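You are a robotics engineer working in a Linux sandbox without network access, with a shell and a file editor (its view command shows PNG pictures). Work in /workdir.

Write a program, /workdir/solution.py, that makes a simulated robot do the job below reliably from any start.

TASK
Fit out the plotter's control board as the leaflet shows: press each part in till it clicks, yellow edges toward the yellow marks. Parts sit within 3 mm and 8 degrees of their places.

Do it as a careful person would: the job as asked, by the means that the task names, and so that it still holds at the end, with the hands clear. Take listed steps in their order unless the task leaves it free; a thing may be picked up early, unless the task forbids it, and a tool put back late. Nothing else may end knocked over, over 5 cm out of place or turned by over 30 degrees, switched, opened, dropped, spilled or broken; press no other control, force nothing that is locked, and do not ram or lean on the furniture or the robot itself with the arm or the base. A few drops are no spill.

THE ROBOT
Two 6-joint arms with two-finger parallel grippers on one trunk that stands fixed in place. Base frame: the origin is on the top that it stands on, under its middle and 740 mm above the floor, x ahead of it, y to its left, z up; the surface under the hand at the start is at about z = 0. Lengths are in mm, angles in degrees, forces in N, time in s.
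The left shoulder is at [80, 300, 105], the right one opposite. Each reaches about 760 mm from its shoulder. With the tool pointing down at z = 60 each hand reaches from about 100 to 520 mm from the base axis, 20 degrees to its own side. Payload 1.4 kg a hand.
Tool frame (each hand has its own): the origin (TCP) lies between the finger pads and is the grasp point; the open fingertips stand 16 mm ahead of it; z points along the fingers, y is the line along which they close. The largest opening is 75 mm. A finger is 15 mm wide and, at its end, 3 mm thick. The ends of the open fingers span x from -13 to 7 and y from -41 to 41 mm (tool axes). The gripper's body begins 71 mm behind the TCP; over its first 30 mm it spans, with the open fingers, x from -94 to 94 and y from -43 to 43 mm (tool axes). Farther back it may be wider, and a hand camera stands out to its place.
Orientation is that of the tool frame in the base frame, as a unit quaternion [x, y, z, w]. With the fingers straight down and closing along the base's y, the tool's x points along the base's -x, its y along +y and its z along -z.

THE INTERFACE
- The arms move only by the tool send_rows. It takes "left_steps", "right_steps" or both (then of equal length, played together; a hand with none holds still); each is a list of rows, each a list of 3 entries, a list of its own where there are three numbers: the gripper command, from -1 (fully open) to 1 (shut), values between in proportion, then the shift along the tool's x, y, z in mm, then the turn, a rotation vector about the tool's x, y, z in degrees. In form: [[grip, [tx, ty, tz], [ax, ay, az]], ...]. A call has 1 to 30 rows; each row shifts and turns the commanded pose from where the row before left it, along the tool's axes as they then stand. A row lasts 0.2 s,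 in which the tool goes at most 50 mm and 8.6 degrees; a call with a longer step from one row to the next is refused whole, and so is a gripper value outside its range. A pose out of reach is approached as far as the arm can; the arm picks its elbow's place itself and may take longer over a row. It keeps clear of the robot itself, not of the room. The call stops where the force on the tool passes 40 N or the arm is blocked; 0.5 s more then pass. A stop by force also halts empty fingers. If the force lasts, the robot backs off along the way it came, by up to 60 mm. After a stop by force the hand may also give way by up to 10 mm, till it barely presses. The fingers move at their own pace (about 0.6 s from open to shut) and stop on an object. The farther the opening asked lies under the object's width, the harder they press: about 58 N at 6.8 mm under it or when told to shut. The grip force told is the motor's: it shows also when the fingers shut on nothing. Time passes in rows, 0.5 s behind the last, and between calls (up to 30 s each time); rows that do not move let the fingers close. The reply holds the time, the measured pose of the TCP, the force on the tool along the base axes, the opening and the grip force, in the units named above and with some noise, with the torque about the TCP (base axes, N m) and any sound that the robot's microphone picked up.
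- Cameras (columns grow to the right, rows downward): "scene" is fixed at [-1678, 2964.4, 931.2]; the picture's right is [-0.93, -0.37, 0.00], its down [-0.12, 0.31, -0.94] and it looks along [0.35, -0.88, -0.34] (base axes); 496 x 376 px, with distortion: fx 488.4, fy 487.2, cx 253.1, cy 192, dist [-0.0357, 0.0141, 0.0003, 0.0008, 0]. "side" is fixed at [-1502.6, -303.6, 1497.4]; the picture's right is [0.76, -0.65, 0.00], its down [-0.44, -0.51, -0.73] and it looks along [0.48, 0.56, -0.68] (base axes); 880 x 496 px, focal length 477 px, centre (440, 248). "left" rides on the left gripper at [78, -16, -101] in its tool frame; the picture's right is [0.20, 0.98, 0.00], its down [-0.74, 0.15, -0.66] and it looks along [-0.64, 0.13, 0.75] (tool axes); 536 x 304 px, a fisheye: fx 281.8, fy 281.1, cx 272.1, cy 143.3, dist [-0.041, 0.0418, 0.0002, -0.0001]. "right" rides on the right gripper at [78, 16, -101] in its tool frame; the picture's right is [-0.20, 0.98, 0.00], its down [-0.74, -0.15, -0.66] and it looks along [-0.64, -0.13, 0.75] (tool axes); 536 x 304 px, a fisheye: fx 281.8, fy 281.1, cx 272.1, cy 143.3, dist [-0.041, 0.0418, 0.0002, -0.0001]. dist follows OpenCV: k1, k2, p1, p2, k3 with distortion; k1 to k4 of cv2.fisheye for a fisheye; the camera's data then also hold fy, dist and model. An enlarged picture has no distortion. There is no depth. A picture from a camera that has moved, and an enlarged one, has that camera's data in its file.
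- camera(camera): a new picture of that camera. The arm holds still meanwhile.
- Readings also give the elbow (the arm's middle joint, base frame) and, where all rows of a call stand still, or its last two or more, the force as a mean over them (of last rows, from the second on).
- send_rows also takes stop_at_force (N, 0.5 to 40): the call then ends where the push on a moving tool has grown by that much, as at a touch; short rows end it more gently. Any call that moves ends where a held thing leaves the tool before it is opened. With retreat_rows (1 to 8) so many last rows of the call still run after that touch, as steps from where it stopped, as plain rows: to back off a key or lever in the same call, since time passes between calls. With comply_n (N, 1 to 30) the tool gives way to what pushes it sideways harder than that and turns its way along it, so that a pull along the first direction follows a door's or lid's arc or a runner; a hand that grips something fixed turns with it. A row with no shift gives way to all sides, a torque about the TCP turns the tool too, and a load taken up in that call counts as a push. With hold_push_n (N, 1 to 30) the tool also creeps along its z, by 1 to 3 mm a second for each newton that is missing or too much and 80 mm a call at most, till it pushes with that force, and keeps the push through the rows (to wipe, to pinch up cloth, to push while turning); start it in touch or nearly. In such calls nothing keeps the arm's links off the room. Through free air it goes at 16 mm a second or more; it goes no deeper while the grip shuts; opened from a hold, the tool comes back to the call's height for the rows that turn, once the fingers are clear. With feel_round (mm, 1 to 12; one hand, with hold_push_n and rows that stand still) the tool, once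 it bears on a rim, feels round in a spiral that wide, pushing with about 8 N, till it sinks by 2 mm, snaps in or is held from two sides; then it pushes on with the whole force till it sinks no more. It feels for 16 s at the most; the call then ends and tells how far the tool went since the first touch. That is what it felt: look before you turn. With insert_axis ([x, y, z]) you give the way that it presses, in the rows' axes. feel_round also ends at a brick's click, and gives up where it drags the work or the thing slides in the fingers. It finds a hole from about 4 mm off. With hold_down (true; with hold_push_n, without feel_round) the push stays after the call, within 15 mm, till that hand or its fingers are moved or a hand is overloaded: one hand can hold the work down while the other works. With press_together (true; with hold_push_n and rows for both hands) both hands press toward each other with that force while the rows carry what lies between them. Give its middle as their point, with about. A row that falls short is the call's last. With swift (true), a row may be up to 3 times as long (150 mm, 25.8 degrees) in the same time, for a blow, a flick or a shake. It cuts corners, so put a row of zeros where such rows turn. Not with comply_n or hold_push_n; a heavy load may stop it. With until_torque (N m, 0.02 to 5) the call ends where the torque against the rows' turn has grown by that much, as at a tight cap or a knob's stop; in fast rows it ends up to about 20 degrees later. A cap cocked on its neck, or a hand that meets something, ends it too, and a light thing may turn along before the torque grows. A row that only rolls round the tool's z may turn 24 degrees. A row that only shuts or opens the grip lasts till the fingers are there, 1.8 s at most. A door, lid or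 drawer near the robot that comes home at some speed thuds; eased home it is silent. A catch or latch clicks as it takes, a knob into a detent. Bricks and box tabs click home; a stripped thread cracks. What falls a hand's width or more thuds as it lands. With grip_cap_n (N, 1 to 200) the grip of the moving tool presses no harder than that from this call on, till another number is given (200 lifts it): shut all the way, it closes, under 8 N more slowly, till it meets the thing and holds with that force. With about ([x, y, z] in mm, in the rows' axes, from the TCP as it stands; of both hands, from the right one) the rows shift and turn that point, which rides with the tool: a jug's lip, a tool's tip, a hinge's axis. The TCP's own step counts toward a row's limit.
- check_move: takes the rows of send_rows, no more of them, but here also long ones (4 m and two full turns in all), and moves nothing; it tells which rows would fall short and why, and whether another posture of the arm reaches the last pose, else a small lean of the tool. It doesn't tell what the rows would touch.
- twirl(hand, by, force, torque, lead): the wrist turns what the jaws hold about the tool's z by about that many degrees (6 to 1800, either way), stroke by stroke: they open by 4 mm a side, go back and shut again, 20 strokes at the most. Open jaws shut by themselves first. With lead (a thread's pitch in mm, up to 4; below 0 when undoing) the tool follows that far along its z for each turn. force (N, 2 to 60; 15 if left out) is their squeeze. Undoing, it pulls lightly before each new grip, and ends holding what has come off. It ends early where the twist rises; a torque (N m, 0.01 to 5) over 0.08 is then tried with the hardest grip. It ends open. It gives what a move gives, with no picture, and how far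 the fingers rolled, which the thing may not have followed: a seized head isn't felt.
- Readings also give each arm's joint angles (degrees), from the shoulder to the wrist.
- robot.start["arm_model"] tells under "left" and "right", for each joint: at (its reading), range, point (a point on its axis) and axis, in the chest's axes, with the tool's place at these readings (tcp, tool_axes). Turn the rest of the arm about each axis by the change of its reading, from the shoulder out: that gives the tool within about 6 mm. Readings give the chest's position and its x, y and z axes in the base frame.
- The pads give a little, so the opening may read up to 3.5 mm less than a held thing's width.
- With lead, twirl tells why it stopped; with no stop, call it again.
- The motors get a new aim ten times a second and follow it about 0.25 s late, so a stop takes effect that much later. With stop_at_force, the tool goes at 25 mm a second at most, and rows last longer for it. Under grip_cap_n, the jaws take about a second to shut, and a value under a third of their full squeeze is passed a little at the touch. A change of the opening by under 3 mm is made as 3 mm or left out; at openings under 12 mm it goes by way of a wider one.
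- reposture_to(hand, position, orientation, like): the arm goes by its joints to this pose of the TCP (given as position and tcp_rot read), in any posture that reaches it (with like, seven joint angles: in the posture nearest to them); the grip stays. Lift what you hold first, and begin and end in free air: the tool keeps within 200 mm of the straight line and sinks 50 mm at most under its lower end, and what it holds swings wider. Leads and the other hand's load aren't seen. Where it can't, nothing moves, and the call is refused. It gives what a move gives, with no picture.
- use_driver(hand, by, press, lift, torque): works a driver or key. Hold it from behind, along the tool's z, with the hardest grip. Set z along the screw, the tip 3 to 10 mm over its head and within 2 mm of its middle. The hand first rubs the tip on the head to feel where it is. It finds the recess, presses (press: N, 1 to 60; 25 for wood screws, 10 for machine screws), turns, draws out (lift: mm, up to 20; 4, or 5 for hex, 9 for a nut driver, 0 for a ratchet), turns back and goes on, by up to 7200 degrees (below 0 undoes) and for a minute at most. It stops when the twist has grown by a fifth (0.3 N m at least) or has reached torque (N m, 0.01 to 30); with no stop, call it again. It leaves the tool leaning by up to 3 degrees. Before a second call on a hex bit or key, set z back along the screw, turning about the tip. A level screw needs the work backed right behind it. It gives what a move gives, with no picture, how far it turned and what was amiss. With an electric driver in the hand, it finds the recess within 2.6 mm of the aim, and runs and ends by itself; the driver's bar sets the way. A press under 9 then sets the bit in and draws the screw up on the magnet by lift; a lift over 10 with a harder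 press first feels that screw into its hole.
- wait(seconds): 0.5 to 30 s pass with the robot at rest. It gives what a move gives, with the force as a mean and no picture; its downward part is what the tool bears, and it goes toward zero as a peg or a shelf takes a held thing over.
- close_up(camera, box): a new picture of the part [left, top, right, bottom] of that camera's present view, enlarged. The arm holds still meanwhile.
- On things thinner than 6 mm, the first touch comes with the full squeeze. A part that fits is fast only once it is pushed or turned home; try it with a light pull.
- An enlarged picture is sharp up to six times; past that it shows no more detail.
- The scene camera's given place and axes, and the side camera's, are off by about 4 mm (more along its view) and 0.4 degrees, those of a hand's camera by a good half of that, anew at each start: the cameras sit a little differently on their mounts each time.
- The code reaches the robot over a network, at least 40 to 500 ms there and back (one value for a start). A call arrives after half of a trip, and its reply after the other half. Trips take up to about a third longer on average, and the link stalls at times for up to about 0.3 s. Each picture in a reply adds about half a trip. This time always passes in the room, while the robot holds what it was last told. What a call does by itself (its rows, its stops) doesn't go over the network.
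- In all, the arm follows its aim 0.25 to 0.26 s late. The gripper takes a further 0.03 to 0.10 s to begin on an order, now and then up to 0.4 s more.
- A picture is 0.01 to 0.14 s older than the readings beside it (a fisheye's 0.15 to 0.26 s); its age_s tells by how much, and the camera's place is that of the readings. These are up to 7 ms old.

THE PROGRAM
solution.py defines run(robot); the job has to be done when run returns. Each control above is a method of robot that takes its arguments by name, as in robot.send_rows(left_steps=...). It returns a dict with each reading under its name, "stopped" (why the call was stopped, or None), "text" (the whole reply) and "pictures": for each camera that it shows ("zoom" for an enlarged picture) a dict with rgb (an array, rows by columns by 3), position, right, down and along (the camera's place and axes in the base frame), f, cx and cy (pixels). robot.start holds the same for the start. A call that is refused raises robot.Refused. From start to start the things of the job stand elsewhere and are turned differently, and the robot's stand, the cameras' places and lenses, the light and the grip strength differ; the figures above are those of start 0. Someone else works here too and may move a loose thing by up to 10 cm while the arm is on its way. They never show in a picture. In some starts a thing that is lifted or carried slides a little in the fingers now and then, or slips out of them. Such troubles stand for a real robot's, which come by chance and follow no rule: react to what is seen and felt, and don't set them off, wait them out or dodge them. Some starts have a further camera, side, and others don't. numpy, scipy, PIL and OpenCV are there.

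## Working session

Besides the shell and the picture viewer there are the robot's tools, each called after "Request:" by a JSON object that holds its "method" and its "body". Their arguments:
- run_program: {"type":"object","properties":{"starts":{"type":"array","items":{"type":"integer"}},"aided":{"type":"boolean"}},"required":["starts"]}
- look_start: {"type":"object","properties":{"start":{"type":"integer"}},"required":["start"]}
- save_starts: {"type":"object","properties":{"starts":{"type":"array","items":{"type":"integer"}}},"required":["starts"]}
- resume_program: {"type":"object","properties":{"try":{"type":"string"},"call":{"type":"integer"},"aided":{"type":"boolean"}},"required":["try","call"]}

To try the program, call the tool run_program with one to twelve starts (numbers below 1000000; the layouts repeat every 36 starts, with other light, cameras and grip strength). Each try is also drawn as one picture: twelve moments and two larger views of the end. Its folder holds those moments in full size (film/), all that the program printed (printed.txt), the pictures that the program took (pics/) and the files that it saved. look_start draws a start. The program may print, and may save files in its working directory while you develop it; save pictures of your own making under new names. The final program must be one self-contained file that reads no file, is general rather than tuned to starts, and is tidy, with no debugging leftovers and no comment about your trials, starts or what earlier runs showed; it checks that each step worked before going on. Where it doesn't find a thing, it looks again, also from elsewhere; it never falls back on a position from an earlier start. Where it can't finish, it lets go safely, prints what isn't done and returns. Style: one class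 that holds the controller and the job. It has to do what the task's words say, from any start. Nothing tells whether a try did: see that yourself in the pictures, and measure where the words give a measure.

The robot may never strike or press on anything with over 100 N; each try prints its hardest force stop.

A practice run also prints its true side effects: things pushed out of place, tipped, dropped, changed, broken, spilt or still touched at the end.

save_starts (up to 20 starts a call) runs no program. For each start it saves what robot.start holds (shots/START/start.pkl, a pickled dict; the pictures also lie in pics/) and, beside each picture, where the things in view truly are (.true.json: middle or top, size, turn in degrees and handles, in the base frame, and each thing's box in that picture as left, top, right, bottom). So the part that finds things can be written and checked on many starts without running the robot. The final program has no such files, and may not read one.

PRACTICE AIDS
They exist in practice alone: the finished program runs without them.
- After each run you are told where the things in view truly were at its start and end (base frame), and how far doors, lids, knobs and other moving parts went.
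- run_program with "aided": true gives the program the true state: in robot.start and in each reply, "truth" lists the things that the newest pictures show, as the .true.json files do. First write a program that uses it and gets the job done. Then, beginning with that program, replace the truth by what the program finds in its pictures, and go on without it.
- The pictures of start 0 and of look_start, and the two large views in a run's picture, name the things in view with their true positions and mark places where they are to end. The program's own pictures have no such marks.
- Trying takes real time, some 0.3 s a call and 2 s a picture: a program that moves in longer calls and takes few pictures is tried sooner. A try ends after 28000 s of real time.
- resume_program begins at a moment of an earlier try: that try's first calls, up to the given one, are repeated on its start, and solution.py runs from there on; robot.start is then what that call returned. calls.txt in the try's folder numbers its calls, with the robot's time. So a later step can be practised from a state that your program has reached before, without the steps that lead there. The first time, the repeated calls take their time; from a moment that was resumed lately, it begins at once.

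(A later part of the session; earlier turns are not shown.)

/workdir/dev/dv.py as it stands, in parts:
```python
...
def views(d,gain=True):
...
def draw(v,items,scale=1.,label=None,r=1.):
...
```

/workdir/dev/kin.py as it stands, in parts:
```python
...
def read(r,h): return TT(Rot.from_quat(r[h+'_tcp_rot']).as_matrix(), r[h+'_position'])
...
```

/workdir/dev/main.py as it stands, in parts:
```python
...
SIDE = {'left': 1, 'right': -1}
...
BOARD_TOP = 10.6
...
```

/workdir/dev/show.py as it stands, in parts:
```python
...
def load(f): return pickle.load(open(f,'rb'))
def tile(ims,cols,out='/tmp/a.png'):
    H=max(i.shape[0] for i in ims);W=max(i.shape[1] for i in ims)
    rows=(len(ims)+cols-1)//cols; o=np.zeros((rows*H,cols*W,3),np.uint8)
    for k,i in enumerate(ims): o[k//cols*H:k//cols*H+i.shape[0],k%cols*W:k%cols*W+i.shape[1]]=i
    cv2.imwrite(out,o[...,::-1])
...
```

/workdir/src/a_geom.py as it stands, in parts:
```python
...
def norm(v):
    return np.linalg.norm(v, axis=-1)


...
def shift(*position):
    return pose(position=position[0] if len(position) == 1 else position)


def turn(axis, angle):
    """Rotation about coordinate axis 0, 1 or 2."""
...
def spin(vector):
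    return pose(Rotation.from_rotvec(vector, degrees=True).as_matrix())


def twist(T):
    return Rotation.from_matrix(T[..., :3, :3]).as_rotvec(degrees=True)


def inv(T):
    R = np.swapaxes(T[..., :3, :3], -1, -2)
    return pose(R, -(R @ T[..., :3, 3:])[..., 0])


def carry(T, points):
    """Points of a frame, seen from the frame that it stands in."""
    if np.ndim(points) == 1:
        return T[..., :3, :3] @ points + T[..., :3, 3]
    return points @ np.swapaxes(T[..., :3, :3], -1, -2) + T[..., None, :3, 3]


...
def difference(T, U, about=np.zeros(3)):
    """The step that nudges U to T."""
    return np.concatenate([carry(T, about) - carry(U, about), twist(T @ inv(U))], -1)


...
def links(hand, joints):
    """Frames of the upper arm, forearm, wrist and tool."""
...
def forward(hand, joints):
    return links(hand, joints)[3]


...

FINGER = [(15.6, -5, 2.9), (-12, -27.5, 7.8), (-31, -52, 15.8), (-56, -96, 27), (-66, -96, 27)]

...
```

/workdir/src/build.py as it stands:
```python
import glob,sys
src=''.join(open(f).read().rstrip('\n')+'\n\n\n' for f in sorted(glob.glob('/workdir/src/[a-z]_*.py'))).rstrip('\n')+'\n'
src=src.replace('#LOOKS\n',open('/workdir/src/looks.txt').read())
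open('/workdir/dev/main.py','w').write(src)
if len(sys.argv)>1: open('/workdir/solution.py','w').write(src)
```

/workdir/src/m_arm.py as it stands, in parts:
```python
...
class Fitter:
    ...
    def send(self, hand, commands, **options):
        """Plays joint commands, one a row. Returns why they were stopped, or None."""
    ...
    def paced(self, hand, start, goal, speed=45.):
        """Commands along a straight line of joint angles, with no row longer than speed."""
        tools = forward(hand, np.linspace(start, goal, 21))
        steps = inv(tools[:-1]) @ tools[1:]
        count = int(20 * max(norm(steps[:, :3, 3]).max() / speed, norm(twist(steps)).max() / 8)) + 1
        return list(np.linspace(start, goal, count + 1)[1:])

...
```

```bash
cd /workdir && cat src/m_arm.py dev/harness.py dev/dv.py dev/sv.py solution.py
```

```text
# ---------------------------------------------------------------- the controller and the job

class Setback(Exception):
    """A step did not come off."""


FIXED = np.array([cuboid((-40, -35, 0), (35, 35, 900))]
                 + [cuboid((0, y - 50, 0), (110, y + 50, 150)) for y in (300, -300)]
                 + [cuboid((15, y - 105, 0), (105, y + 105, 22)) for y in (300, -300)])
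PARKED = np.array([5., -30, 105, 75, 90, 0])
LOOKOUT = np.array([45., -5, 105, 70, 90, 0])


class Fitter:
    def __init__(self, robot):
        self.robot, self.readings = robot, robot.start
        self.random = np.random.default_rng(0)
        self.command = {hand: self.reading(hand) for hand in SIDE}
        self.offset = {hand: np.zeros(6) for hand in SIDE}
        self.grip = {hand: -1. for hand in SIDE}
        self.lens = {hand: lens_of(robot.start['pictures'][hand]) for hand in SIDE}
        self.given_mount = {hand: inv(self.tool(hand)) @ camera_pose(robot.start['pictures'][hand]) for hand in SIDE}
        self.mount = dict(self.given_mount)
        self.gain = {hand: BENCH / bench_colour([robot.start['pictures'][hand]['rgb']]) for hand in SIDE}
        self.sightings, self.board = [], None
        self.bench = [-410., 410.]
        self.leaflet = placed(shift(440, 0, 0) @ turn(1, 20), cuboid((0, -700, -100), (300, 700, 400)))

    # ------------------------------------------------------------ the arms

    def reading(self, hand):
        rotation = Rotation.from_quat(self.readings[hand + '_tcp_rot']).as_matrix()
        return backward(hand, pose(rotation, self.readings[hand + '_position']))

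    def joints(self, hand):
        return self.reading(hand) + self.offset[hand]

    def tool(self, hand):
        return forward(hand, self.joints(hand))

    def width(self, hand):
        return self.readings[hand + '_width']

    def slack(self, hand, joints):
        """How far the joints are from their limits; negative out of reach."""
        room = np.minimum(joints - np.maximum(self.offset[hand], 0) - LOW, HIGH + np.minimum(self.offset[hand], 0) - joints)
        return np.nan_to_num(room.min(-1), nan=-99)

    def send(self, hand, commands, **options):
        """Plays joint commands, one a row. Returns why they were stopped, or None."""
        for first in range(0, len(commands), 30):
            part = np.array(commands[first:first + 30])
            tools = forward(hand, np.r_[[self.command[hand]], part])
            steps = inv(tools[:-1]) @ tools[1:]
            rows = [[self.grip[hand], S[:3, 3].tolist(), twist(S).tolist()] for S in steps]
            self.readings = self.robot.send_rows(**{hand + '_steps': rows}, **options)
            self.command[hand] = part[-1]
            if self.readings['stopped']:
                self.command[hand] = self.reading(hand)
                return self.readings['stopped']
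        return None

    def paced(self, hand, start, goal, speed=45.):
        """Commands along a straight line of joint angles, with no row longer than speed."""
        tools = forward(hand, np.linspace(start, goal, 21))
        steps = inv(tools[:-1]) @ tools[1:]
        count = int(20 * max(norm(steps[:, :3, 3]).max() / speed, norm(twist(steps)).max() / 8)) + 1
        return list(np.linspace(start, goal, count + 1)[1:])

    def set_width(self, hand, width):
        self.grip[hand] = float(np.clip(1 - 2 * width / OPEN, -1, 1))
        self.send(hand, [self.command[hand]])

    def arm_solids(self, hand, joints=None):
        upper, fore, wrist, tool = links(hand, self.joints(hand) if joints is None else joints)
        return np.r_[placed(tool, gripper_solids(hand, round(self.width(hand)))),
                     [placed(upper, cuboid((-35, -45, 0), (35, 45, 300))), placed(fore, cuboid((0, -40, 0), (275, 40, 95))),
                      placed(wrist, cuboid((-35, -45, -40), (110, 45, 45)))]]

    def clearance(self, hand, joints, solids, floor=0.):
        """The least gap between the arm and the solids or a level floor, for each set of joint angles."""
        points = carry(forward(hand, joints), np.r_[finger_points(round(self.width(hand)))[::7], body_points(hand)])
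        limbs = arm_points(hand, joints)
        own = norm(points[..., None, :] - limbs[..., None, :6, :]).min((-1, -2)) - 45
        return np.min([gap(points, solids).min(-1), points[..., 2].min(-1) - floor, own,
                       gap(limbs[..., 4:, :], solids).min(-1) - 40], 0)

    def surroundings(self, hand):
        beyond = [cuboid((-900, y, -900), (2000, y + 900, 2000)) for y in (self.bench[0] - 915, self.bench[1] + 15)]
        return np.r_[FIXED, beyond, [self.leaflet], self.arm_solids(OTHER[hand])]

    def travel(self, hand, goal):
        """Moves through free air to the given joint angles."""
        start, solids = self.joints(hand), self.surroundings(hand)
        ends = self.clearance(hand, np.array([start, goal]), solids, 40)

        def free(a, b):
            way = np.linspace(a, b, int(np.abs(b - a).max() / 3) + 3)
            tcp = forward(hand, np.r_[way, [start, goal]])[:, :3, 3]
            wanted = np.minimum(15, (ends - 2 + .25 * norm(tcp[:-2, None] - tcp[-2:])).min(1))
            return (self.clearance(hand, way, solids, 40) > wanted).all()

        def detours():
            yield []
            for spread in np.linspace(3, 45, 150):
                middle = start + self.random.uniform(.1, .9) * (goal - start)
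                yield [middle + self.random.normal(size=6) * spread + (0, -spread / 2, 0, 0, 0, 0)]
            for spread in np.linspace(3, 30, 150):
                yield [end + self.random.normal(size=6) * spread + (0, -spread, 0, 0, 0, 0) for end in (start, goal)]

        for via in detours():
            stops = [start, *via, goal]
            if all(self.slack(hand, q) > 2 for q in via) and all(map(free, stops, stops[1:])):
                stops = [self.command[hand]] + [q - self.offset[hand] for q in stops[1:]]
                if self.send(hand, [row for a, b in zip(stops, stops[1:]) for row in self.paced(hand, a, b)] + stops[-1:]):
                    raise Setback('the arm was stopped on its way')
                return
        raise Setback('there is no free way for the arm')

    # ------------------------------------------------------------ the cameras

    def eye(self, hand):
        return self.tool(hand) @ self.mount[hand]

    def picture(self, hand, target=None, radius=0.):
        """The hand camera's whole view, or a close-up of a ball round the target."""
        if target is None:
            picture = self.robot.camera(camera=hand)['pictures'][hand]
        else:
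            point = carry(inv(self.eye(hand)), target)
            half = np.clip(self.lens[hand].focal[0] * radius / norm(point), 36, HEIGHT / 2)
            middle = np.clip(pixels(self.lens[hand], point), half, self.lens[hand].size - half)
            picture = self.robot.close_up(camera=hand, box=np.r_[middle - half, middle + half].tolist())['pictures']['zoom']
        reading = backward(hand, camera_pose(picture) @ inv(self.given_mount[hand]))
        tool = forward(hand, reading + self.offset[hand])
        return Record(hand=hand, rgb=picture['rgb'], lens=lens_of(picture), reading=reading, tool=tool,
                      eye=tool @ self.mount[hand], width=self.width(hand), gain=self.gain[hand], cache={},
                      blockers=np.r_[placed(tool, gripper_solids(hand, round(self.width(hand), 1))[:9]),
                                     self.arm_solids(OTHER[hand]), FIXED[:3]])

    def vantages(self, hand, target, distance, count=1500, heights=(35, 80)):
        """Free joint angles at which the camera has the target well before its fingers."""
        height = np.radians(self.random.uniform(*heights, count))
        bearing, roll = self.random.uniform(0, 360, (2, count))
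        eyes = (shift(target) @ turn(2, bearing) @ turn(1, 90 + np.degrees(height)) @ shift(0, 0, -distance)
                @ turn(2, roll) @ turn(0, -14))
        joints = backward(hand, eyes @ inv(self.mount[hand]))
        joints = joints[self.slack(hand, joints) > 4][:300]
        return joints[self.clearance(hand, joints, self.surroundings(hand), 45) > 12]

    def effort(self, hand, joints):
        """Roughly the seconds that it takes to go to these joint angles."""
        return np.abs(joints - self.joints(hand)).max(-1) / 35

    # ------------------------------------------------------------ calibration

    def calibrate_mount(self, hand):
        """Finds where the camera sits on the hand from the look of the open fingers."""
        self.set_width(hand, OPEN)
        view = self.picture(hand, carry(self.tool(hand), 5 * Z), 56)
        fingers = finger_outline(view.width, self.mount[hand][:3, 3])
        fit = max((refine(fingers, [view], belief(view.tool, 3, .15), view.tool @ shift(.75 * a, b, .65 * a), (10, 8, 5, 3, 2, 2))
                   for a in (-3, -1, 1, 3) for b in (-3, -1, 1, 3)), key=lambda found: found.fit)
        if fit.fit > .55:
            self.mount[hand] = inv(fit.T) @ view.eye
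        return fit.fit > .55

    def note_board(self, view, board):
        """Takes a sight of the board into the joints' offsets and the board's place."""
        self.sightings.append((view.hand, view.reading, inv(board) @ view.eye))
        seen = {hand: [s for s in self.sightings if s[0] == hand][-30:] for hand in SIDE}

        def misfit(x):
            errors = [x[3:] / 4]
            for hand, offset in zip(SIDE, x[3:].reshape(2, 6)):
                if seen[hand]:
                    _, readings, eyes = map(np.array, zip(*seen[hand]))
                    tools = shift(*x[:2], BOARD_TOP) @ turn(2, x[2]) @ eyes @ inv(self.mount[hand])
                    errors.append((difference(tools, forward(hand, readings + offset)) / np.repeat([1, .3], 3)).ravel())
            return np.concatenate(errors)

        guess = board if self.board is None else self.board
        x = least_squares(misfit, np.r_[guess[:2, 3], twist(guess)[2], self.offset['left'], self.offset['right']],
                          loss='soft_l1', f_scale=2, max_nfev=25).x
        self.board = shift(*x[:2], BOARD_TOP) @ turn(2, x[2])
        self.offset = dict(zip(SIDE, x[3:].reshape(2, 6)))
        self.update(view)

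    def update(self, view):
        """Brings an earlier view up to the latest calibration."""
        view.tool = forward(view.hand, view.reading + self.offset[view.hand])
        view.blockers[:9] = placed(view.tool, gripper_solids(view.hand, round(view.width, 1))[:9])
        view.eye = view.tool @ self.mount[view.hand]

    def sight_board(self, view, spreads):
        """Looks for the board in a view, and learns from it if it shows well."""
        shape = board_shape()
        guess = shift(300, 0, BOARD_TOP) @ turn(2, -90) if self.board is None else self.board
        for _ in range(3):
            start = swarm(*top_tints(shape, M.pcb), [view], guess, spreads, self.random, size=2000, rounds=8)[0]
            found = refine(shape, [view], belief(start, 30, 10), reaches=(8, 6, 4, 3, 2, 2))
            if found.fit > .58 and found.count > 600:
                self.note_board(view, found.T)
                return True
        return False

    def calibrate(self):
        for hand in SIDE:
            mounted = self.calibrate_mount(hand)
            self.travel(hand, PARKED)
            if not mounted:
                self.calibrate_mount(hand)
        for hand in SIDE:
            for heading in (0, -20, 20, -35):
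                self.travel(hand, LOOKOUT + (heading, 0, 0, 0, 0, 0))
                if self.sight_board(self.picture(hand), (50, 150, 10, 2, 2, 6) if self.board is None else (25, 25, 12, 3, 3, 4)):
                    break
            else:
                raise Setback('the board is not to be seen')
            for _ in range(6):
                earlier = np.array([reading for by, reading, _ in self.sightings if by == hand])
                options = self.vantages(hand, self.board[:3, 3], 270)
                if len(earlier) > 3 or not len(options):
                    break
                novelty = norm((options[:, None] - earlier) * (1, 1, 1, 1, 1, .4)).min(1)
                self.travel(hand, options[np.argmax(novelty - 8 * self.effort(hand, options))])
                self.sight_board(self.picture(hand, self.board[:3, 3], 150), (6, 6, 5, 1, 1, 1))
            self.travel(hand, PARKED)
import os,sys,pickle,time
os.environ['OMP_NUM_THREADS']='1'
from main import *
import main
cv2.setNumThreads(1)
np.set_printoptions(suppress=True,precision=2,linewidth=170)
class Tap:
    def __init__(s,robot,dev): s.robot=robot; s.dev=dev; s.start=robot.start; s.Refused=robot.Refused; s.calls=0; s.f=open('moves.pkl','wb')
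    def __getattr__(s,name):
        def call(**k):
            r=getattr(s.robot,name)(**k); s.calls+=1
            for t in r.get('truth') or []: s.dev.see(t)
            if name not in('camera','close_up'):
                pickle.dump((s.calls,name,k,{a:b for a,b in r.items() if a not in('pictures',)},{h:c.copy() for h,c in s.dev.command.items()}),s.f); s.f.flush()
            return r
        return call
class Dev(Fitter):
    def see(s,t):
        s.things=[u for u in s.things if not(u['name']==t['name'] and norm(np.subtract(u['centre'],t['centre']))<4)]+[t]
    n=0; tag=''
    def __init__(s,robot):
        s.logf=open('log.txt','w'); s.t0=time.time(); s.truth={}
        s.things=list(robot.start.get('truth') or []); super().__init__(Tap(robot,s))
        pickle.dump({k:v for k,v in robot.start.items()},open('start.pkl','wb'))
    def log(s,*a):
        print(f"[{s.readings['time']:.0f}/{time.time()-s.t0:.0f}/{time.process_time():.0f} c{s.robot.calls} v{s.n}]",*a,file=s.logf,flush=True)
    def picture(s,hand,target=None,radius=0.):
        v=super().picture(hand,target,radius); v.n=s.n; v.tag=s.tag; v.target=target; v.offset=s.offset[hand].copy(); v.mount=s.mount[hand].copy(); v.given=s.given_mount[hand]; v.thing=getattr(s,'thing',None); v.command=s.command[hand].copy(); v.call=s.robot.calls
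        pickle.dump(v,open(f'view{s.n:03d}.pkl','wb')); s.n+=1
        return v
    def sight_board(s,view,spreads):
        old={h:o.copy() for h,o in s.offset.items()}; t=view.tool.copy(); ok=super().sight_board(view,spreads)
        if ok: s.log('board',view.hand,s.board[:2,3],'%.2f'%twist(s.board)[2],'off',s.offset[view.hand],'resid',difference(s.board@s.sightings[-1][2]@inv(s.mount[view.hand]),view.tool))
        else: s.log('board not seen',view.hand)
        return ok
import os
os.environ['OMP_NUM_THREADS']='1'
import sys,time,glob,pickle,json
from main import *
from show import tile,load
cv2.setNumThreads(1)
np.set_printoptions(suppress=True,precision=2,linewidth=170)
def views(d,gain=True):
    V=[load(f) for f in sorted(glob.glob(f'/workdir/runs/{d}/view*.pkl'))]
    for h in SIDE:
        if V and not hasattr(V[0],'gain'): g=BENCH/bench_colour([v.rgb for v in V if v.hand==h])
        else: continue
        for v in V:
            if v.hand==h: v.gain_=g
    for v in V:
        if hasattr(v,'gain_'): v.gain=v.gain_
    return V
def draw(v,items,scale=1.,label=None,r=1.):
    im=cv2.resize(v.rgb,None,fx=scale,fy=scale,interpolation=cv2.INTER_CUBIC if scale>=1 else cv2.INTER_AREA)
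    for sh,T in items:
        o=seen_outline(sh,T,v)
        for u in (project(v,carry(T,o.point))+.5)*scale-.5: cv2.circle(im,tuple((u*16).astype(int).tolist()),int(16*r),(255,0,255),-1,cv2.LINE_AA,4)
    im=np.ascontiguousarray(im[::-1,::-1])
    if label is not None: cv2.putText(im,str(label),(3,16),0,.5,(255,255,0),1,cv2.LINE_AA)
    return im
import sys,pickle,cv2,numpy as np
from show import tile,load
def views(d): 
    import glob
    return [load(f) for f in sorted(glob.glob(f'/workdir/runs/{d}/view*.pkl'))]
if __name__=='__main__':
    d=sys.argv[1]; cols=int(sys.argv[2]); sc=float(sys.argv[3]); ims=[]
    for i in sys.argv[4:]:
        im=load(f'/workdir/runs/{d}/view{int(i):03d}.pkl').rgb[::-1,::-1]; im=cv2.resize(im,None,fx=sc,fy=sc,interpolation=cv2.INTER_AREA if sc<1 else cv2.INTER_CUBIC); cv2.putText(im,i,(3,20),0,.6,(255,255,0),2); ims.append(im)
    tile(ims,cols)
import sys; sys.path.insert(0,'/workdir/dev')
from harness import *
def run(robot):
    f=Dev(robot); f.tag='calib'; f.calibrate(); B=board_shape(); out=[]; rng=f.random
    def rec(h,kind,prev):
        v=f.picture(h,f.board[:3,3],140)
        start=swarm(*top_tints(B,M.pcb),[v],f.board,(5,5,4,.7,.7,.7),rng,size=1000,rounds=5)[0]
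        r=refine(B,[v],belief(start,30,10),reaches=(8,6,4,3,2,2))
        out.append(dict(h=h,kind=kind,read=v.reading,cmd=f.command[h].copy(),prev=prev,eye=inv(r.T)@v.eye,fit=r.fit,count=r.count,F=f.readings[h+'_force'],Tq=f.readings[h+'_ft_torque']))
    for h in SIDE:
        for i in range(9):
            o=f.vantages(h,f.board[:3,3],rng.uniform(200,380),heights=(30,80))
            if not len(o): continue
            prev=f.reading(h)
            try: f.travel(h,o[rng.integers(len(o))])
            except Setback: continue
            rec(h,'move',prev); c=f.command[h].copy(); d=rng.choice([-2.5,2.5],6)
            for s in (1,-1):
                f.send(h,[c+s*d/2,c+s*d,c+s*d]); prev=f.reading(h); f.send(h,[c+s*d/2,c,c]); rec(h,'back',prev)
            f.send(h,[c+a*(-1)**k*np.ones(6) for k,a in enumerate(np.linspace(1.5,0,9)) for _ in (0,1)]); rec(h,'dither',f.reading(h))
        f.travel(h,PARKED)
    pickle.dump((out,f.mount,f.board),open('cal.pkl','wb'))
```

```bash
cd /workdir && python3 - <<'E'
import re
s=open('src/m_arm.py').read()
s=s.replace('''    def send(self, hand, commands, **options):
        """Plays joint commands, one a row. Returns why they were stopped, or None."""
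''','''    def send(self, hand, stops, speed=45., **options):
        """Plays joint commands from stop to stop, in rows no longer than speed. Returns why they were stopped, or None."""
        commands = [row for a, b in zip([self.command[hand], *stops], stops) for row in paced(hand, a, b, speed)]
''')
a=s.index('    def paced(self'); b=s.index('    def set_width')
s=s[:a]+s[b:]
s=s.replace('''                stops = [self.command[hand]] + [q - self.offset[hand] for q in stops[1:]]
                if self.send(hand, [row for a, b in zip(stops, stops[1:]) for row in self.paced(hand, a, b)] + stops[-1:]):
''','''                if self.send(hand, [q - self.offset[hand] for q in (*via, goal, goal)]):
''')
open('src/m_arm.py','w').write(s)
g=open('src/a_geom.py').read()
g=g.replace('''FINGER = [(15.6''','''def paced(hand, start, goal, speed):
    """Rows along a straight line of joint angles, none longer than speed."""
    tools = forward(hand, np.linspace(start, goal, 21))
    steps = inv(tools[:-1]) @ tools[1:]
    count = int(20 * max(norm(steps[:, :3, 3]).max() / speed, norm(twist(steps)).max() / 8)) + 1
    return np.linspace(start, goal, count + 1)[1:]


FINGER = [(15.6''')
open('src/a_geom.py','w').write(g)
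s=open('solution.py').read()
s=s.replace("c+a*(-1)**k*np.ones(6) for k,a in enumerate(np.linspace(1.5,0,9))","c+a*(-1)**k*np.array([1,1,-1,1,1,1]) for k,a in enumerate(np.linspace(1.3,0,7))")
s=s.replace("range(9):","range(12):")
open('solution.py','w').write(s)
E
python3 src/build.py; cat dev/parts0.py dev/search0.py dev/fitparts.py dev/show.py
```

```text
from vis0 import *
def sp(c,w): return (c-w/2,c+w/2)
def O(p): return type('P',(),p)
def controller(p):
    p=O(p); return [box('blue',p.W,p.D,(p.z1,p.z2),.15),box('blue',(p.cx0,p.cx1),p.cd,(p.z2,p.cz),.2),box('metal',(p.cx0+p.ci,p.cx1-p.ci),p.cd-2*p.ci,(p.cz,p.H),.3),
      box('metal',(p.ux0,p.ux1),p.ud,(p.z2,p.uz),.6),box('yellow',p.yw,(p.y0,p.y1),(p.yz0,p.yz1),.3)]+[b for s in (1,-1) for b in (box('black',p.hl,sp(s*7.62,p.hw),(p.z0,p.z1),.2),box('pins',36.3,sp(s*7.62,.7),(0,p.z0)))]
def display(p):
    p=O(p); return [box('white',p.W,p.D,(p.z1,p.z2),.15),box('white',p.bw,p.bd,(p.z2,p.H),.4),box('black',p.sw,p.sd,(p.H,p.H+.02)),
      box('yellow',p.yw,(p.y0,p.y1),(p.yz0,p.yz1),.3)]+[b for s in (1,-1) for b in (box('black',20.3,sp(s*12.5,2.5),(p.z0,p.z1),.2),box('pins',18.5,sp(s*12.5,.7),(0,p.z0)))]
def stepper(p):
    p=O(p); return [box('red',p.W,p.D,(p.z1,p.z2),.15),box('metal',p.kw,(p.k0,p.k1),(p.z2,p.H)),
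      box('yellow',p.yw,(p.y0,p.y1),(p.yz0,p.yz1),.3)]+[b for s in (1,-1) for b in (box('black',sp(s*6.35,p.hw),p.hl,(p.z0,p.z1),.2),box('pins',sp(s*6.35,.7),18.5,(0,p.z0)))]
def fuse(p):
    p=O(p); return [box('purple',p.W,p.D,(p.z0,p.z1),p.r),box('purple',p.cw,p.cd,(p.z1,p.H),.3)]+[box('metal',sp(s*p.s,p.bw),p.bt,(0,p.z0)) for s in (1,-1)]
def relay(p):
    p=O(p); return [box('grey',p.W,p.D,(p.z0,p.H),p.r),box('yellow',p.yw,(p.y0,p.y1),(p.yz0,p.yz1),.2)]+[box('metal',p.bw,sp(s*p.s,p.bt),(0,p.z0)) for s in (1,-1)]
def motor(p):
    p=O(p); return [box('green',p.W,p.D,(p.z0,p.H),p.r),box('green',p.nw,p.nd,(0,p.z0+1),p.nr),box('yellow',p.yw,(p.y0,p.y1),(p.yz0,p.yz1),.2)]+[box('black',sp(s*p.hs,p.hw),sp(p.hy,p.hd),(p.H+.1,p.H+.12)) for s in (-1.5,-.5,.5,1.5)]+[box('metal',sp(s*p.hs,p.sr),(-p.D/2-.3,-p.D/2),sp(p.sz,p.sr),0,2) for s in (-1.5,-.5,.5,1.5)]
def power(p):
    p=O(p); return [box('orange',p.W,p.D,(p.z0,p.H),p.r),box('orange',p.nw,p.nd,(0,p.z0+1),p.nr),box('yellow',p.yw,(p.y0,p.y1),(p.yz0,p.yz1),.2)]+[box('black',sp(s*p.hs,p.hw),sp(p.hy,p.hd),(p.H+.1,p.H+.12)) for s in (-.5,.5)]+[box('metal',sp(s*p.hs,p.sr),(-p.D/2-.3,-p.D/2),sp(p.sz,p.sr),0,2) for s in (-.5,.5)]
def knob(p):
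    p=O(p); return [box('black',p.W,p.W,(0,p.z0),.2,3),box('black',p.W2,p.W2,(p.z0,p.H),.5,3)]
PARTS=dict(
 controller=(controller,dict(W=44,D=18,z0=6,z1=8.5,z2=10.1,cx0=-16,cx1=4,cd=12,cz=16,ci=.05,H=18,ux0=14.5,ux1=22,ud=7.5,uz=13.2,yw=26,y0=-9.3,y1=-6.5,yz0=9.5,yz1=12.5,hl=38.1,hw=2.5),'W z1 ci'),
 display=(display,dict(W=38,D=29,z0=6,z1=8.5,z2=10.1,bw=36,bd=20,H=16.4,sw=30,sd=16,yw=23,y0=-14.8,y1=-10.5,yz0=9.5,yz1=12.5),'W z1 z0'),
 stepper=(stepper,dict(W=15.2,D=20.3,z0=6,z1=8.5,z2=10.1,kw=12,k0=-7,k1=7,H=25,yw=9,y0=-10.5,y1=-7.5,yz0=10,yz1=15,hl=20.3,hw=2.5),'z1'),
 fuse=(fuse,dict(W=18.5,D=4.5,z0=7.5,z1=18,r=.5,cw=19.1,cd=5.2,H=19.7,s=4.6,bw=5.2,bt=.7),'s'),
 relay=(relay,dict(W=15.5,D=22,z0=8,H=32,r=.8,yw=14,y0=-11.2,y1=-6,yz0=27,yz1=32.2,bw=5.5,s=6.5,bt=.8),'s'),
 motor=(motor,dict(W=22,D=12.5,z0=8,H=24,r=.8,nw=20,nd=6.8,nr=.5,yw=20.5,y0=-6.5,y1=-2.5,yz0=20,yz1=24.2,hs=5,hw=3.4,hd=3.4,hy=1.5,sr=3.6,sz=14),'W'),
 power=(power,dict(W=12.5,D=12.5,z0=8,H=24,r=.8,nw=10.2,nd=6.8,nr=.5,yw=11,y0=-6.5,y1=-2.5,yz0=20,yz1=24.2,hs=5,hw=3.4,hd=3.4,hy=1.5,sr=3.6,sz=14),'H'),
 knob=(knob,dict(W=19,W2=18,z0=13.5,H=18),'W'))
from vis0 import *
def facing(d,up=(0,1,0)):
    z=np.array(d,float); z/=np.linalg.norm(z); x=np.cross(up,z)
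    if np.linalg.norm(x)<1e-3: x=np.cross((1,0,0),z)
    x/=np.linalg.norm(x); return np.array([x,np.cross(z,x),z]).T
def crude(rgb):
    hsv=cv2.cvtColor(rgb.astype('f4')/255,cv2.COLOR_RGB2HSV); h,s,v=hsv[...,0],hsv[...,1],hsv[...,2]
    bg=np.median(np.r_[rgb[:20].reshape(-1,3),rgb[-20:].reshape(-1,3),rgb[:,:20].reshape(-1,3),rgb[:,-20:].reshape(-1,3)],0)
    L=np.log((rgb+5.)/(bg+5)); br=L[...,2]-L[...,0]; l=L.mean(2)
    H=lambda a,b:((h-a)%360<(b-a)%360)
    return dict(yellow=H(38,62)&(s>.45),red=H(345,16)&(s>.3),orange=H(12,36)&(s>.6),green=H(95,140)&(s>.4),purple=H(265,310)&(s>.3),
      blue=(L[...,2]-L[...,1]>.13)&H(205,240),white=(l>.25)&(br<-.25)&(s<.35),black=(l<-.45)&(s<.6)&(br<-.1),grey=(br<-.25)&(s<.45)&(l<.25))
N=26
class Finder:
    def __init__(s,shape,views=220):
        s.shape=shape; s.cell=shape.radius/11.5; s.mats=[m for m in dict.fromkeys(shape.mat) if m not in ('metal','pins','hole')]
        k=np.arange(views)+.5; z=1-2*k/views; a=k*2.399963
        s.R=np.array([facing(d).T for d in np.c_[np.sqrt(1-z*z)*np.cos(a),np.sqrt(1-z*z)*np.sin(a),z]])
        g=(np.arange(2*N)-N+.5)*s.cell/2; D=np.stack([*np.meshgrid(g,g),np.full((2*N,2*N),170.)],-1).reshape(-1,3)
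        cam=type('C',(),dict(project=staticmethod(lambda C:170/s.cell*C[...,:2]/C[...,2:]+100)))
        names=np.append(shape.mat,'none'); out=[]
        for R in s.R:
            T=TT(R,(0,0,170)-R@shape.centre); lab=names[shape.cast(inv(T)[:3,3],D@R)[1]].reshape(N,2,N,2)
            ch=[(lab==m).mean((1,3))*(3 if m=='yellow' else 1)/250 for m in s.mats]
            i,P,m,m1,m2=shape.outline(T,cam); uv=np.clip(np.round(cam.project(P@R.T+T[:3,3])-100+N/2-.5).astype(int),0,N-1)
            n=m@R.T; th=2*np.arctan2(n[:,1],n[:,0]); w=np.where(m1==m2,.4,1); w/=w.sum()
            for f in (np.cos,np.sin):
                e=np.zeros((N,N)); np.add.at(e,(uv[:,1],uv[:,0]),w*f(th)); ch.append(e*2.5)
            out.append(np.array(ch,'f4').ravel())
        s.W=np.array(out)
    def search(s,pic,C,maps,span=4,keep=10):
        F=facing(C); dist=np.linalg.norm(C); n=int((N/2+span)*1.45)+1; K=4
        g=(np.arange(2*n*K)-n*K+.5)*s.cell/K
        uv=pic.project(np.stack([*np.meshgrid(g,g),np.full((len(g),)*2,dist)],-1)@F.T)
        im=look(pic.level(1.),uv); gx,gy=cv2.Sobel(im,-1,1,0)/8,cv2.Sobel(im,-1,0,1)/8
        a,b,e=(gx*gx-gy*gy).sum(2),2*(gx*gy).sum(2),(gx*gx+gy*gy).sum(2)+.2**2
        sm=lambda x,b:cv2.resize(cv2.GaussianBlur(x,(0,0),b),(2*n,2*n),interpolation=cv2.INTER_AREA)
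        ch=np.stack([sm(2*look(maps[m].astype('f4'),uv)-1,1) for m in s.mats]+[sm(a/e,2),sm(b/e,2)],-1)
        g=np.arange(N+2*span)-N/2-span+.5; G=np.stack(np.meshgrid(g,g),-1); found=[]
        for ang in range(0,360,10):
            R=Rz(ang); x=look(ch,G@R[:2,:2].T+n-.5); x[...,-2:]=x[...,-2:]@Rz(2*ang)[:2,:2]
            X=np.lib.stride_tricks.sliding_window_view(x,(N,N),(0,1)).reshape((2*span+1)**2,-1)
            S=X@s.W.T; j=S.argmax(0); best=S.max(0)
            for v in np.argsort(-best)[:12]:
                d=R@np.r_[(np.array(divmod(j[v],2*span+1))[::-1]-span)*s.cell,dist]; Q=F@R@s.R[v]
                found.append((best[v],TT(Q,F@d-Q@s.shape.centre)))
        found.sort(key=lambda f:-f[0]); out=[]
        for sc,T in found:
            if all(np.trace(T[:3,:3].T@U[:3,:3])<2.8 for _,U in out): out.append((sc,T))
            if len(out)==keep: break
        return out
def colour_score(shape,T,pic,maps,n=56):
    c=(T@np.r_[shape.centre,1])[:3]; F=facing(c); g=np.linspace(-1,1,n)*shape.radius
    D=np.stack([*np.meshgrid(g,g),np.full((n,n),np.linalg.norm(c))],-1)@F.T; uv=pic.project(D)
    lab=np.append(shape.mat,'none')[shape.cast(inv(T)[:3,3],D.reshape(-1,3)@T[:3,:3])[1]].reshape(n,n)
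    return sum(((lab==m)*(2*look(maps[m].astype('f4'),uv)-1)).sum()*(3 if m=='yellow' else 1) for m in set(shape.mat) if m in maps)/(n*n*.4)
import sys,time,pickle
from search0 import *
from parts0 import *
from byname import shots,load,tile
ims=[]
for name in sys.argv[1:]:
    make,P,fixed=PARTS[name]; sh=Shape(make(P),.7); t0=time.time(); F=Finder(sh); views=[]; t1=time.time()
    for f,t in shots(name):
        pic=Pic(load(f)); maps=crude(pic.rgb); d=np.linalg.norm(pic.T[:3,3]-t['centre'])
        C=np.r_[(268-pic.c)/pic.f,1]; C*=d/np.linalg.norm(C); best=None
        for sc,T in F.search(pic,C,maps):
            T,q,_=refine(sh,T,pic); c=colour_score(sh,T,pic,maps)
            if best is None or q+c*.5>best[0]: best=(q+c*.5,q,c,T)
        views.append(dict(pic=pic,T=best[3],q=best[1],c=best[2],f=f,t=t,d=d))
    print(name,'time',t1-t0,(time.time()-t1)/len(views),np.array([v['c'] for v in views]))
    good=[v for v in views if v['c']>.15]
    P=bundle(make,P,[k for k in P if k not in fixed.split()],good,.7,(16,12,8,8,6,4,3,3,2,2),1)
    sh=Shape(make(P),.7)
    print('dist ratio',np.array([np.linalg.norm((v['T']@np.r_[sh.centre,1])[:3])/v['d'] for v in good]))
    sel=sorted(good,key=lambda v:v['q']); sel=[sel[i] for i in np.linspace(0,len(sel)-1,4).round().astype(int)]
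    ims+=[cv2.resize(draw(sh,v['T'],v['pic']),(420,420),interpolation=cv2.INTER_AREA) for v in sel]
    for v in good: v.pop('pic')
    pickle.dump((P,good),open(f'fit_{name}.pkl','wb'))
tile(ims,4)
import sys,pickle,cv2,numpy as np
def load(f): return pickle.load(open(f,'rb'))
def tile(ims,cols,out='/tmp/a.png'):
    H=max(i.shape[0] for i in ims);W=max(i.shape[1] for i in ims)
    rows=(len(ims)+cols-1)//cols; o=np.zeros((rows*H,cols*W,3),np.uint8)
    for k,i in enumerate(ims): o[k//cols*H:k//cols*H+i.shape[0],k%cols*W:k%cols*W+i.shape[1]]=i
    cv2.imwrite(out,o[...,::-1])
if __name__=='__main__':
    d=sys.argv[1]; cols=int(sys.argv[2])
    tile([load(f'{d}/shot{int(i):03d}.pkl')['rgb'][::-1,::-1] for i in sys.argv[3:]],cols)
```

Request:
{"method": "run_program", "body": {"starts": [3,13], "aided": true}}

```text
start 3: the program ran to its end; ended at 405 s after 268 calls; force stops 0; side effects: none; picture: runs/018_start3/film.png
truly, at the start (base frame, mm): controller module middle [293.0, 189.0, 9.0], turned 95.0 degrees; display module middle [349.0, -134.0, 8.0], turned -106.0 degrees; stepper driver module middle [344.0, 160.0, 11.0], turned 89.0 degrees; stepper driver module middle [437.0, 378.0, 13.0], turned 147.0 degrees; relay middle [398.0, -153.0, 8.0], turned 11.0 degrees; motor plug middle [413.0, -331.0, 7.0], turned 6.0 degrees; motor plug middle [307.0, -62.0, 21.0], turned 27.0 degrees; motor plug middle [462.0, -158.0, 7.0], turned 176.0 degrees; power plug middle [445.0, 37.0, 6.0], turned -70.0 degrees; menu knob middle [462.0, 129.0, 9.0], turned 111.0 degrees; parts holder middle [315.0, 300.0, 8.0], turned -90.0 degrees; parts holder middle [315.0, -240.0, 8.0], turned -90.0 degrees; leaflet middle [638.0, 63.0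, 133.0], turned -95.0 degrees
truly, at the end (base frame, mm): controller module middle [293.0, 189.0, 9.0], turned 95.0 degrees; display module middle [349.0, -134.0, 8.0], turned -106.0 degrees; stepper driver module middle [344.0, 160.0, 11.0], turned 89.0 degrees; stepper driver module middle [230.0, 181.0, 13.0], turned -49.0 degrees; stepper driver module middle [437.0, 378.0, 13.0], turned 147.0 degrees; relay middle [398.0, -153.0, 8.0], turned 11.0 degrees; motor plug middle [413.0, -331.0, 7.0], turned 6.0 degrees; motor plug middle [307.0, -62.0, 21.0], turned 27.0 degrees; motor plug middle [462.0, -158.0, 7.0], turned 176.0 degrees; power plug middle [445.0, 37.0, 6.0], turned -70.0 degrees; menu knob middle [462.0, 129.0, 9.0], turned 111.0 degrees; parts holder middle [315.0, 300.0, 8.0], turned -90.0 degrees; parts holder middle [315.0, -240.0, 8.0], turned -90.0 degrees

start 13: the program ran to its end; ended at 418 s after 268 calls; force stops 0; side effects: none; picture: runs/018_start13/film.png
truly, at the start (base frame, mm): controller module middle [152.0, 469.0, 9.0], turned 110.0 degrees; stepper driver module middle [250.0, 468.0, 13.0], turned -90.0 degrees; stepper driver module middle [458.0, 242.0, 13.0], turned -106.0 degrees; relay middle [264.0, -259.0, 12.0], turned -175.0 degrees; motor plug middle [330.0, -31.0, 21.0], turned 21.0 degrees; menu knob middle [379.0, 186.0, 9.0], turned -148.0 degrees; parts holder middle [265.0, 350.0, 8.0], turned -90.0 degrees; parts holder middle [322.0, -175.0, 8.0], turned -85.0 degrees; leaflet middle [590.0, -18.0, 133.0], turned -95.0 degrees
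truly, at the end (base frame, mm): controller module middle [152.0, 469.0, 9.0], turned 110.0 degrees; display module middle [131.0, -64.0, 8.0], turned 23.0 degrees; stepper driver module middle [152.0, 80.0, 13.0], turned -52.0 degrees; stepper driver module middle [250.0, 468.0, 13.0], turned -90.0 degrees; stepper driver module middle [458.0, 242.0, 13.0], turned -106.0 degrees; purple fuse middle [116.0, 143.0, 2.0], turned -169.0 degrees; relay middle [264.0, -259.0, 12.0], turned -175.0 degrees; motor plug middle [110.0, -167.0, 7.0], turned 118.0 degrees; motor plug middle [330.0, -31.0, 21.0], turned 21.0 degrees; motor plug middle [250.0, -54.0, 8.0], turned -28.0 degrees; power plug middle [219.0, -42.0, 11.0], turned -137.0 degrees; menu knob middle [379.0, 186.0, 9.0], turned -148.0 degrees; parts holder middle [265.0, 350.0, 8.0], turned -90.0 degrees; parts holder middle [322.0, -175.0, 8.0], turned -85.0 degrees
```

```bash
cd /workdir/dev && cat > an2.py <<'E'
from dv import *
def levers(hand,q):
    upper,fore,wrist,tool=links(hand,q)
    h=np.arctan2(upper[...,1,0],upper[...,0,0]); 
    d=lambda p,o:(p[...,0]-o[...,0])*np.cos(h)+(p[...,1]-o[...,1])*np.sin(h)
    cu=carry(upper,np.array([0,0,130.])); cf=carry(fore,np.array([130,0,60.])); cw=carry(wrist,np.array([50,0,0.])); ct=carry(tool,np.array([-30,0,-100.]))
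    o2,o3,o4=upper[...,:3,3],fore[...,:3,3],wrist[...,:3,3]
    m=(1.2,.9,.45,.8)
    t2=(m[0]*d(cu,o2)+m[1]*d(cf,o2)+m[2]*d(cw,o2)+m[3]*d(ct,o2))*9.81e-3
    t3=(m[1]*d(cf,o3)+m[2]*d(cw,o3)+m[3]*d(ct,o3))*9.81e-3
    t4=(m[2]*d(cw,o4)+m[3]*d(ct,o4))*9.81e-3
    return np.stack([t2,t3,t4],-1)
if __name__=='__main__':
  for d,bx in (('018_start3',315),('018_start13',265)):
    out,mount,board=load(f'/workdir/runs/{d}/cal.pkl'); out=[o for o in out if o['fit']>.58 and o['count']>500]
    print(d,len(out),board[:2,3])
    D={h:{k:np.array([o[k] for o in out if o['h']==h]) for k in ('read','cmd','eye','kind','prev')} for h in SIDE}
    def fit(use):
        def res(x,full=False):
            E=[];R=[]
            for h,p in zip(SIDE,x[3:].reshape(2,-1)):
                d=D[h]; q=d['read']+p[:6]
                if 'g' in use: q[:,1:4]+=p[6:9]*levers(h,q)
                if 'b' in use: q+=p[9:15]*np.clip((d['read']-d['cmd'])/np.array([.2,.6,.3,.2,.35,.45]),-1,1)
                if 's' in use: q+=p[21:27]*(d['read']-d['read'].mean(0))/100
                m=mount[h]
                if 'm' in use: m=m@shift(p[15:18])@spin(p[18:21])
                t=shift(*x[:2],BOARD_TOP)@turn(2,x[2])@d['eye']@inv(m)
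                e=difference(t,forward(h,q)); R.append(e)
                E+=[(e/np.repeat([1,.3],3)).ravel(),p[6:]*.01]
            return np.concatenate(R) if full else np.concatenate(E)
        x=least_squares(res,np.r_[board[:2,3],-90,np.zeros(54)],loss='soft_l1').x; R=res(x,True)
        print(use,'board',x[:3],'rms',np.sqrt((R**2).mean(0)),'max',np.abs(R).max(0)[:3])
        for p in x[3:].reshape(2,-1): print('    ',p[:6],*[p[s] for k,s in (('g',slice(6,9)),('b',slice(9,15)),('m',slice(15,21)),('s',slice(21,27))) if k in use])
        return R
    for use in ('','g','gb','gbm','gbms'): R=fit(use)
E
python3 an2.py
```

```text
018_start3 96 [326.48  41.54]
 board [329.34  40.11 -89.  ] rms [1.46 0.93 1.12 0.19 0.24 0.2 ] max [2.87 3.01 2.89]
     [-1.57  0.09  2.16 -1.24  0.61 -3.31]
     [ 1.02  0.17  1.24 -3.31  0.22  4.87]
g board [329.14  40.   -89.  ] rms [1.3  0.86 1.05 0.19 0.24 0.19] max [2.68 3.03 2.82]
     [-1.5   0.2  -0.68 -1.28  0.65 -3.21] [-0.02  0.61  0.28]
     [ 1.03 -0.19 -0.68 -3.27  0.24  4.89] [0.06 0.41 0.05]
gb board [328.98  40.71 -88.93] rms [1.25 0.8  1.01 0.19 0.24 0.16] max [2.85 3.29 2.49]
     [-1.53  0.07 -0.35 -1.28  0.67 -3.16] [-0.01  0.55  0.3 ] [0.13 0.07 0.13 0.12 0.03 0.1 ]
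     [ 1.06 -0.05 -1.1  -3.25  0.22  4.89] [ 0.05  0.47 -0.  ] [ 0.12  0.02  0.04 -0.    0.07  0.07]
gbm board [330.08  38.96 -89.06] rms [1.14 0.79 0.85 0.16 0.22 0.14] max [2.96 2.84 2.32]
     [ -1.51   0.34  -1.16  -0.97   0.61 -45.56] [-0.04  0.61  0.28] [0.09 0.04 0.07 0.08 0.04 0.04] [-82.48  18.94  19.06   0.17  27.93 -31.79]
     [  0.7   -0.3   -0.91  -3.16   0.07 -60.25] [ 0.06  0.47 -0.17] [ 0.14  0.03  0.04 -0.    0.04  0.05] [118.52  49.01  43.46  -0.1  -42.94  48.75]
gbms board [330.04  40.31 -88.96] rms [0.81 0.83 0.75 0.16 0.19 0.15] max [2.13 3.36 2.39]
     [ -1.65   1.64  -2.3   -1.02   0.6  -37.77] [-0.41  0.91  0.48] [0.02 0.04 0.1  0.03 0.04 0.25] [-68.95  11.89  12.57   0.1   22.81 -25.84] [0.59 5.52 1.58 2.01 0.42 0.11]
     [  0.78   2.02  -1.9   -3.07   0.04 -37.23] [-0.33  0.59  0.23] [ 0.14  0.03  0.02 -0.    0.01  0.03] [ 86.36  19.33  18.98  -0.07 -27.86  31.39] [ 0.38  4.85  1.01  1.61 -0.33 -0.11]
018_start13 96 [271.62  81.08]
 board [273.12  82.65 -89.66] rms [1.84 1.76 1.07 0.2  0.2  0.18] max [4.43 5.71 3.79]
     [-1.09 -0.23  2.23 -0.72 -0.77  1.03]
     [-0.38  0.46  1.73 -1.06 -1.13  0.06]
g board [272.92  83.2  -89.54] rms [1.18 1.19 1.02 0.21 0.22 0.19] max [2.91 3.09 4.45]
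     [-1.14 -0.73  3.09 -0.74 -0.76  1.16] [ 0.09 -0.18  2.49]
     [-0.26  0.51 -1.62 -1.07 -1.06  0.09] [0.01 0.68 0.12]
gb board [273.    83.48 -89.52] rms [1.14 1.1  1.   0.21 0.21 0.16] max [2.6  2.89 3.98]
     [-1.2  -0.82  2.92 -0.73 -0.78  1.09] [ 0.11 -0.13  2.49] [ 0.08  0.1  -0.03  0.07  0.02  0.07]
     [-0.26  0.51 -1.7  -1.06 -1.08  0.09] [0.02 0.68 0.02] [ 0.06  0.04 -0.01  0.08  0.08  0.12]
gbm board [272.91  81.07 -89.59] rms [0.86 0.67 0.76 0.13 0.16 0.14] max [2.07 1.82 3.2 ]
     [ -0.78  -0.34  -0.58  -0.45  -0.89 -38.75] [0.05 0.54 1.45] [0.13 0.09 0.04 0.04 0.03 0.11] [-77.76  16.32  16.77  -0.06  26.55 -30.22]
     [  -0.46    0.01   -1.46   -1.2    -1.14 -111.86] [ 0.05  0.77 -0.29] [0.14 0.05 0.02 0.07 0.05 0.11] [122.42 116.77  99.3    0.13 -73.56  84.15]
gbms board [272.46  79.91 -89.73] rms [0.73 0.5  0.75 0.12 0.16 0.14] max [1.92 1.27 2.91]
     [ -0.61  -2.79   0.68  -0.3   -0.89 -55.72] [0.85 0.17 1.6 ] [0.13 0.09 0.05 0.03 0.02 0.12] [-103.18   34.26   33.64    0.06   37.76  -43.01] [ 0.1  -9.58  0.79  1.37 -0.33 -0.07]
     [  -0.53    1.2    -3.19   -1.33   -1.1  -119.91] [-0.21  1.22 -0.23] [0.16 0.06 0.02 0.05 0.05 0.12] [116.11 128.41 109.49   0.27 -78.8   90.38] [ 0.34  2.24 -1.51 -0.02 -0.45  0.06]
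```

```bash
cd /workdir/dev && cat > t5.py <<'E'
from dv import *
import collections
c=collections.Counter()
for d in sorted(glob.glob('/workdir/runs/016_*')):
    V=views(os.path.basename(d))
    print(os.path.basename(d),len(V),collections.Counter(v.tag for v in V).most_common(), os.path.exists(d+'/final.pkl'))
    for v in V:
        if v.tag in('far','near'): c[v.thing['name'],v.tag]+=1
print(sorted(c.items()))
v=[v for v in V if v.tag=='near'][0]; print(v.thing, v.rgb.shape, v.lens)
E
python3 t5.py; python3 - <<'E'
import pickle,glob,numpy as np
np.set_printoptions(suppress=True,precision=2)
for f in sorted(glob.glob('/workdir/dev/fit_*.pkl')):
    P=pickle.load(open(f,'rb'))[0]; print(f[17:-4],{k:round(float(v),2) for k,v in P.items()})
E
```

```text
016_start11 37 [('far', 12), ('calib', 10), ('survey', 8), ('near', 3), ('holder', 2), ('board', 2)] True
016_start12 39 [('calib', 10), ('near', 9), ('far', 9), ('survey', 7), ('holder', 2), ('board', 2)] True
016_start13 41 [('calib', 10), ('far', 10), ('near', 9), ('survey', 8), ('holder', 2), ('board', 2)] True
016_start14 37 [('far', 11), ('calib', 10), ('survey', 8), ('near', 4), ('holder', 2), ('board', 2)] True
016_start15 33 [('calib', 10), ('far', 9), ('survey', 7), ('near', 3), ('holder', 2), ('board', 2)] True
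016_start16 4 [('calib', 4)] False
016_start17 44 [('far', 12), ('calib', 10), ('near', 10), ('survey', 8), ('holder', 2), ('board', 2)] True
016_start18 42 [('calib', 10), ('far', 10), ('near', 10), ('survey', 8), ('holder', 2), ('board', 2)] True
[(('controller module', 'far'), 6), (('controller module', 'near'), 5), (('display module', 'far'), 7), (('display module', 'near'), 5), (('menu knob', 'far'), 7), (('menu knob', 'near'), 3), (('motor plug', 'far'), 18), (('motor plug', 'near'), 14), (('power plug', 'far'), 5), (('power plug', 'near'), 2), (('purple fuse', 'far'), 5), (('relay', 'far'), 7), (('relay', 'near'), 4), (('stepper driver module', 'far'), 18), (('stepper driver module', 'near'), 15)]
{'name': 'stepper driver module', 'centre': [294.0, 91.0, 13.0], 'size': [15.0, 21.0, 25.0], 'yaw': 43.0, 'tilt': 180, 'foot_top_z': [0.0, 25.0]} (536, 536, 3) namespace(focal=array([1767.9, 1767.9]), bend=None, centre=array([289.8, 721.6]), size=array([536, 536]))
controller {'W': 44.0, 'D': 19.27, 'z0': 6.17, 'z1': 8.5, 'z2': 9.73, 'cx0': -16.7, 'cx1': 5.58, 'cd': 12.48, 'cz': 16.56, 'ci': 0.05, 'H': 16.63, 'ux0': 14.77, 'ux1': 21.95, 'ud': 10.89, 'uz': 13.44, 'yw': 26.0, 'y0': -10.11, 'y1': -6.64, 'yz0': 7.96, 'yz1': 11.76, 'hl': 38.3, 'hw': 2.96}
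display {'W': 38.0, 'D': 28.95, 'z0': 6.0, 'z1': 8.5, 'z2': 8.22, 'bw': 35.3, 'bd': 19.7, 'H': 15.43, 'sw': 30.68, 'sd': 14.83, 'yw': 23.66, 'y0': -14.67, 'y1': -10.33, 'yz0': 7.52, 'yz1': 10.97}
fuse {'W': 18.02, 'D': 3.85, 'z0': 6.82, 'z1': 17.49, 'r': -0.38, 'cw': 18.91, 'cd': 5.25, 'H': 19.67, 's': 4.6, 'bw': 5.33, 'bt': -0.85}
knob {'W': 19.0, 'W2': 19.02, 'z0': 17.35, 'H': 17.58}
motor {'W': 22.0, 'D': 12.71, 'z0': 7.92, 'H': 23.65, 'r': 0.42, 'nw': 19.66, 'nd': 6.61, 'nr': 0.21, 'yw': 20.23, 'y0': -6.68, 'y1': -2.75, 'yz0': 19.55, 'yz1': 23.66, 'hs': 4.99, 'hw': 3.23, 'hd': 4.03, 'hy': 2.09, 'sr': 3.28, 'sz': 14.59}
power {'W': 12.23, 'D': 13.06, 'z0': 8.06, 'H': 24.0, 'r': 0.32, 'nw': 9.9, 'nd': 6.78, 'nr': 0.03, 'yw': 10.99, 'y0': -6.82, 'y1': -2.79, 'yz0': 19.71, 'yz1': 24.38, 'hs': 5.48, 'hw': 3.41, 'hd': 4.05, 'hy': 2.07, 'sr': 3.54, 'sz': 14.57}
relay {'W': 14.39, 'D': 22.14, 'z0': 7.12, 'H': 32.07, 'r': -0.3, 'yw': 13.95, 'y0': -11.51, 'y1': -6.32, 'yz0': 26.03, 'yz1': 32.15, 'bw': 6.11, 's': 6.5, 'bt': 0.91}
stepper {'W': 15.26, 'D': 20.31, 'z0': 6.2, 'z1': 8.5, 'z2': 10.32, 'kw': 10.43, 'k0': -5.92, 'k1': 6.99, 'H': 26.6, 'yw': 9.01, 'y0': -10.13, 'y1': -6.64, 'yz0': 10.26, 'yz1': 15.1, 'hl': 20.27, 'hw': 2.68}
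```

```bash
cd /workdir/dev && cat > t6.py <<'E'
from dv import *
names=sys.argv[1].split(','); tag=sys.argv[2]; sz=int(sys.argv[3]); cols=int(sys.argv[4]); ims=[]
A=[(d,v) for d in sorted(glob.glob('/workdir/runs/016_*')) for v in views(os.path.basename(d)) if v.tag==tag]
for n in names:
    for d,v in A:
        if tag in('holder','board') or v.thing['name'].startswith(n):
            ims.append(draw(v,[],sz/536,f'{d[-2:]}/{v.n}'))
tile(ims[:int(sys.argv[5])],cols)
E
python3 t6.py contr,display,relay,menu,power near 300 5 20
```

```text
(no output)
```

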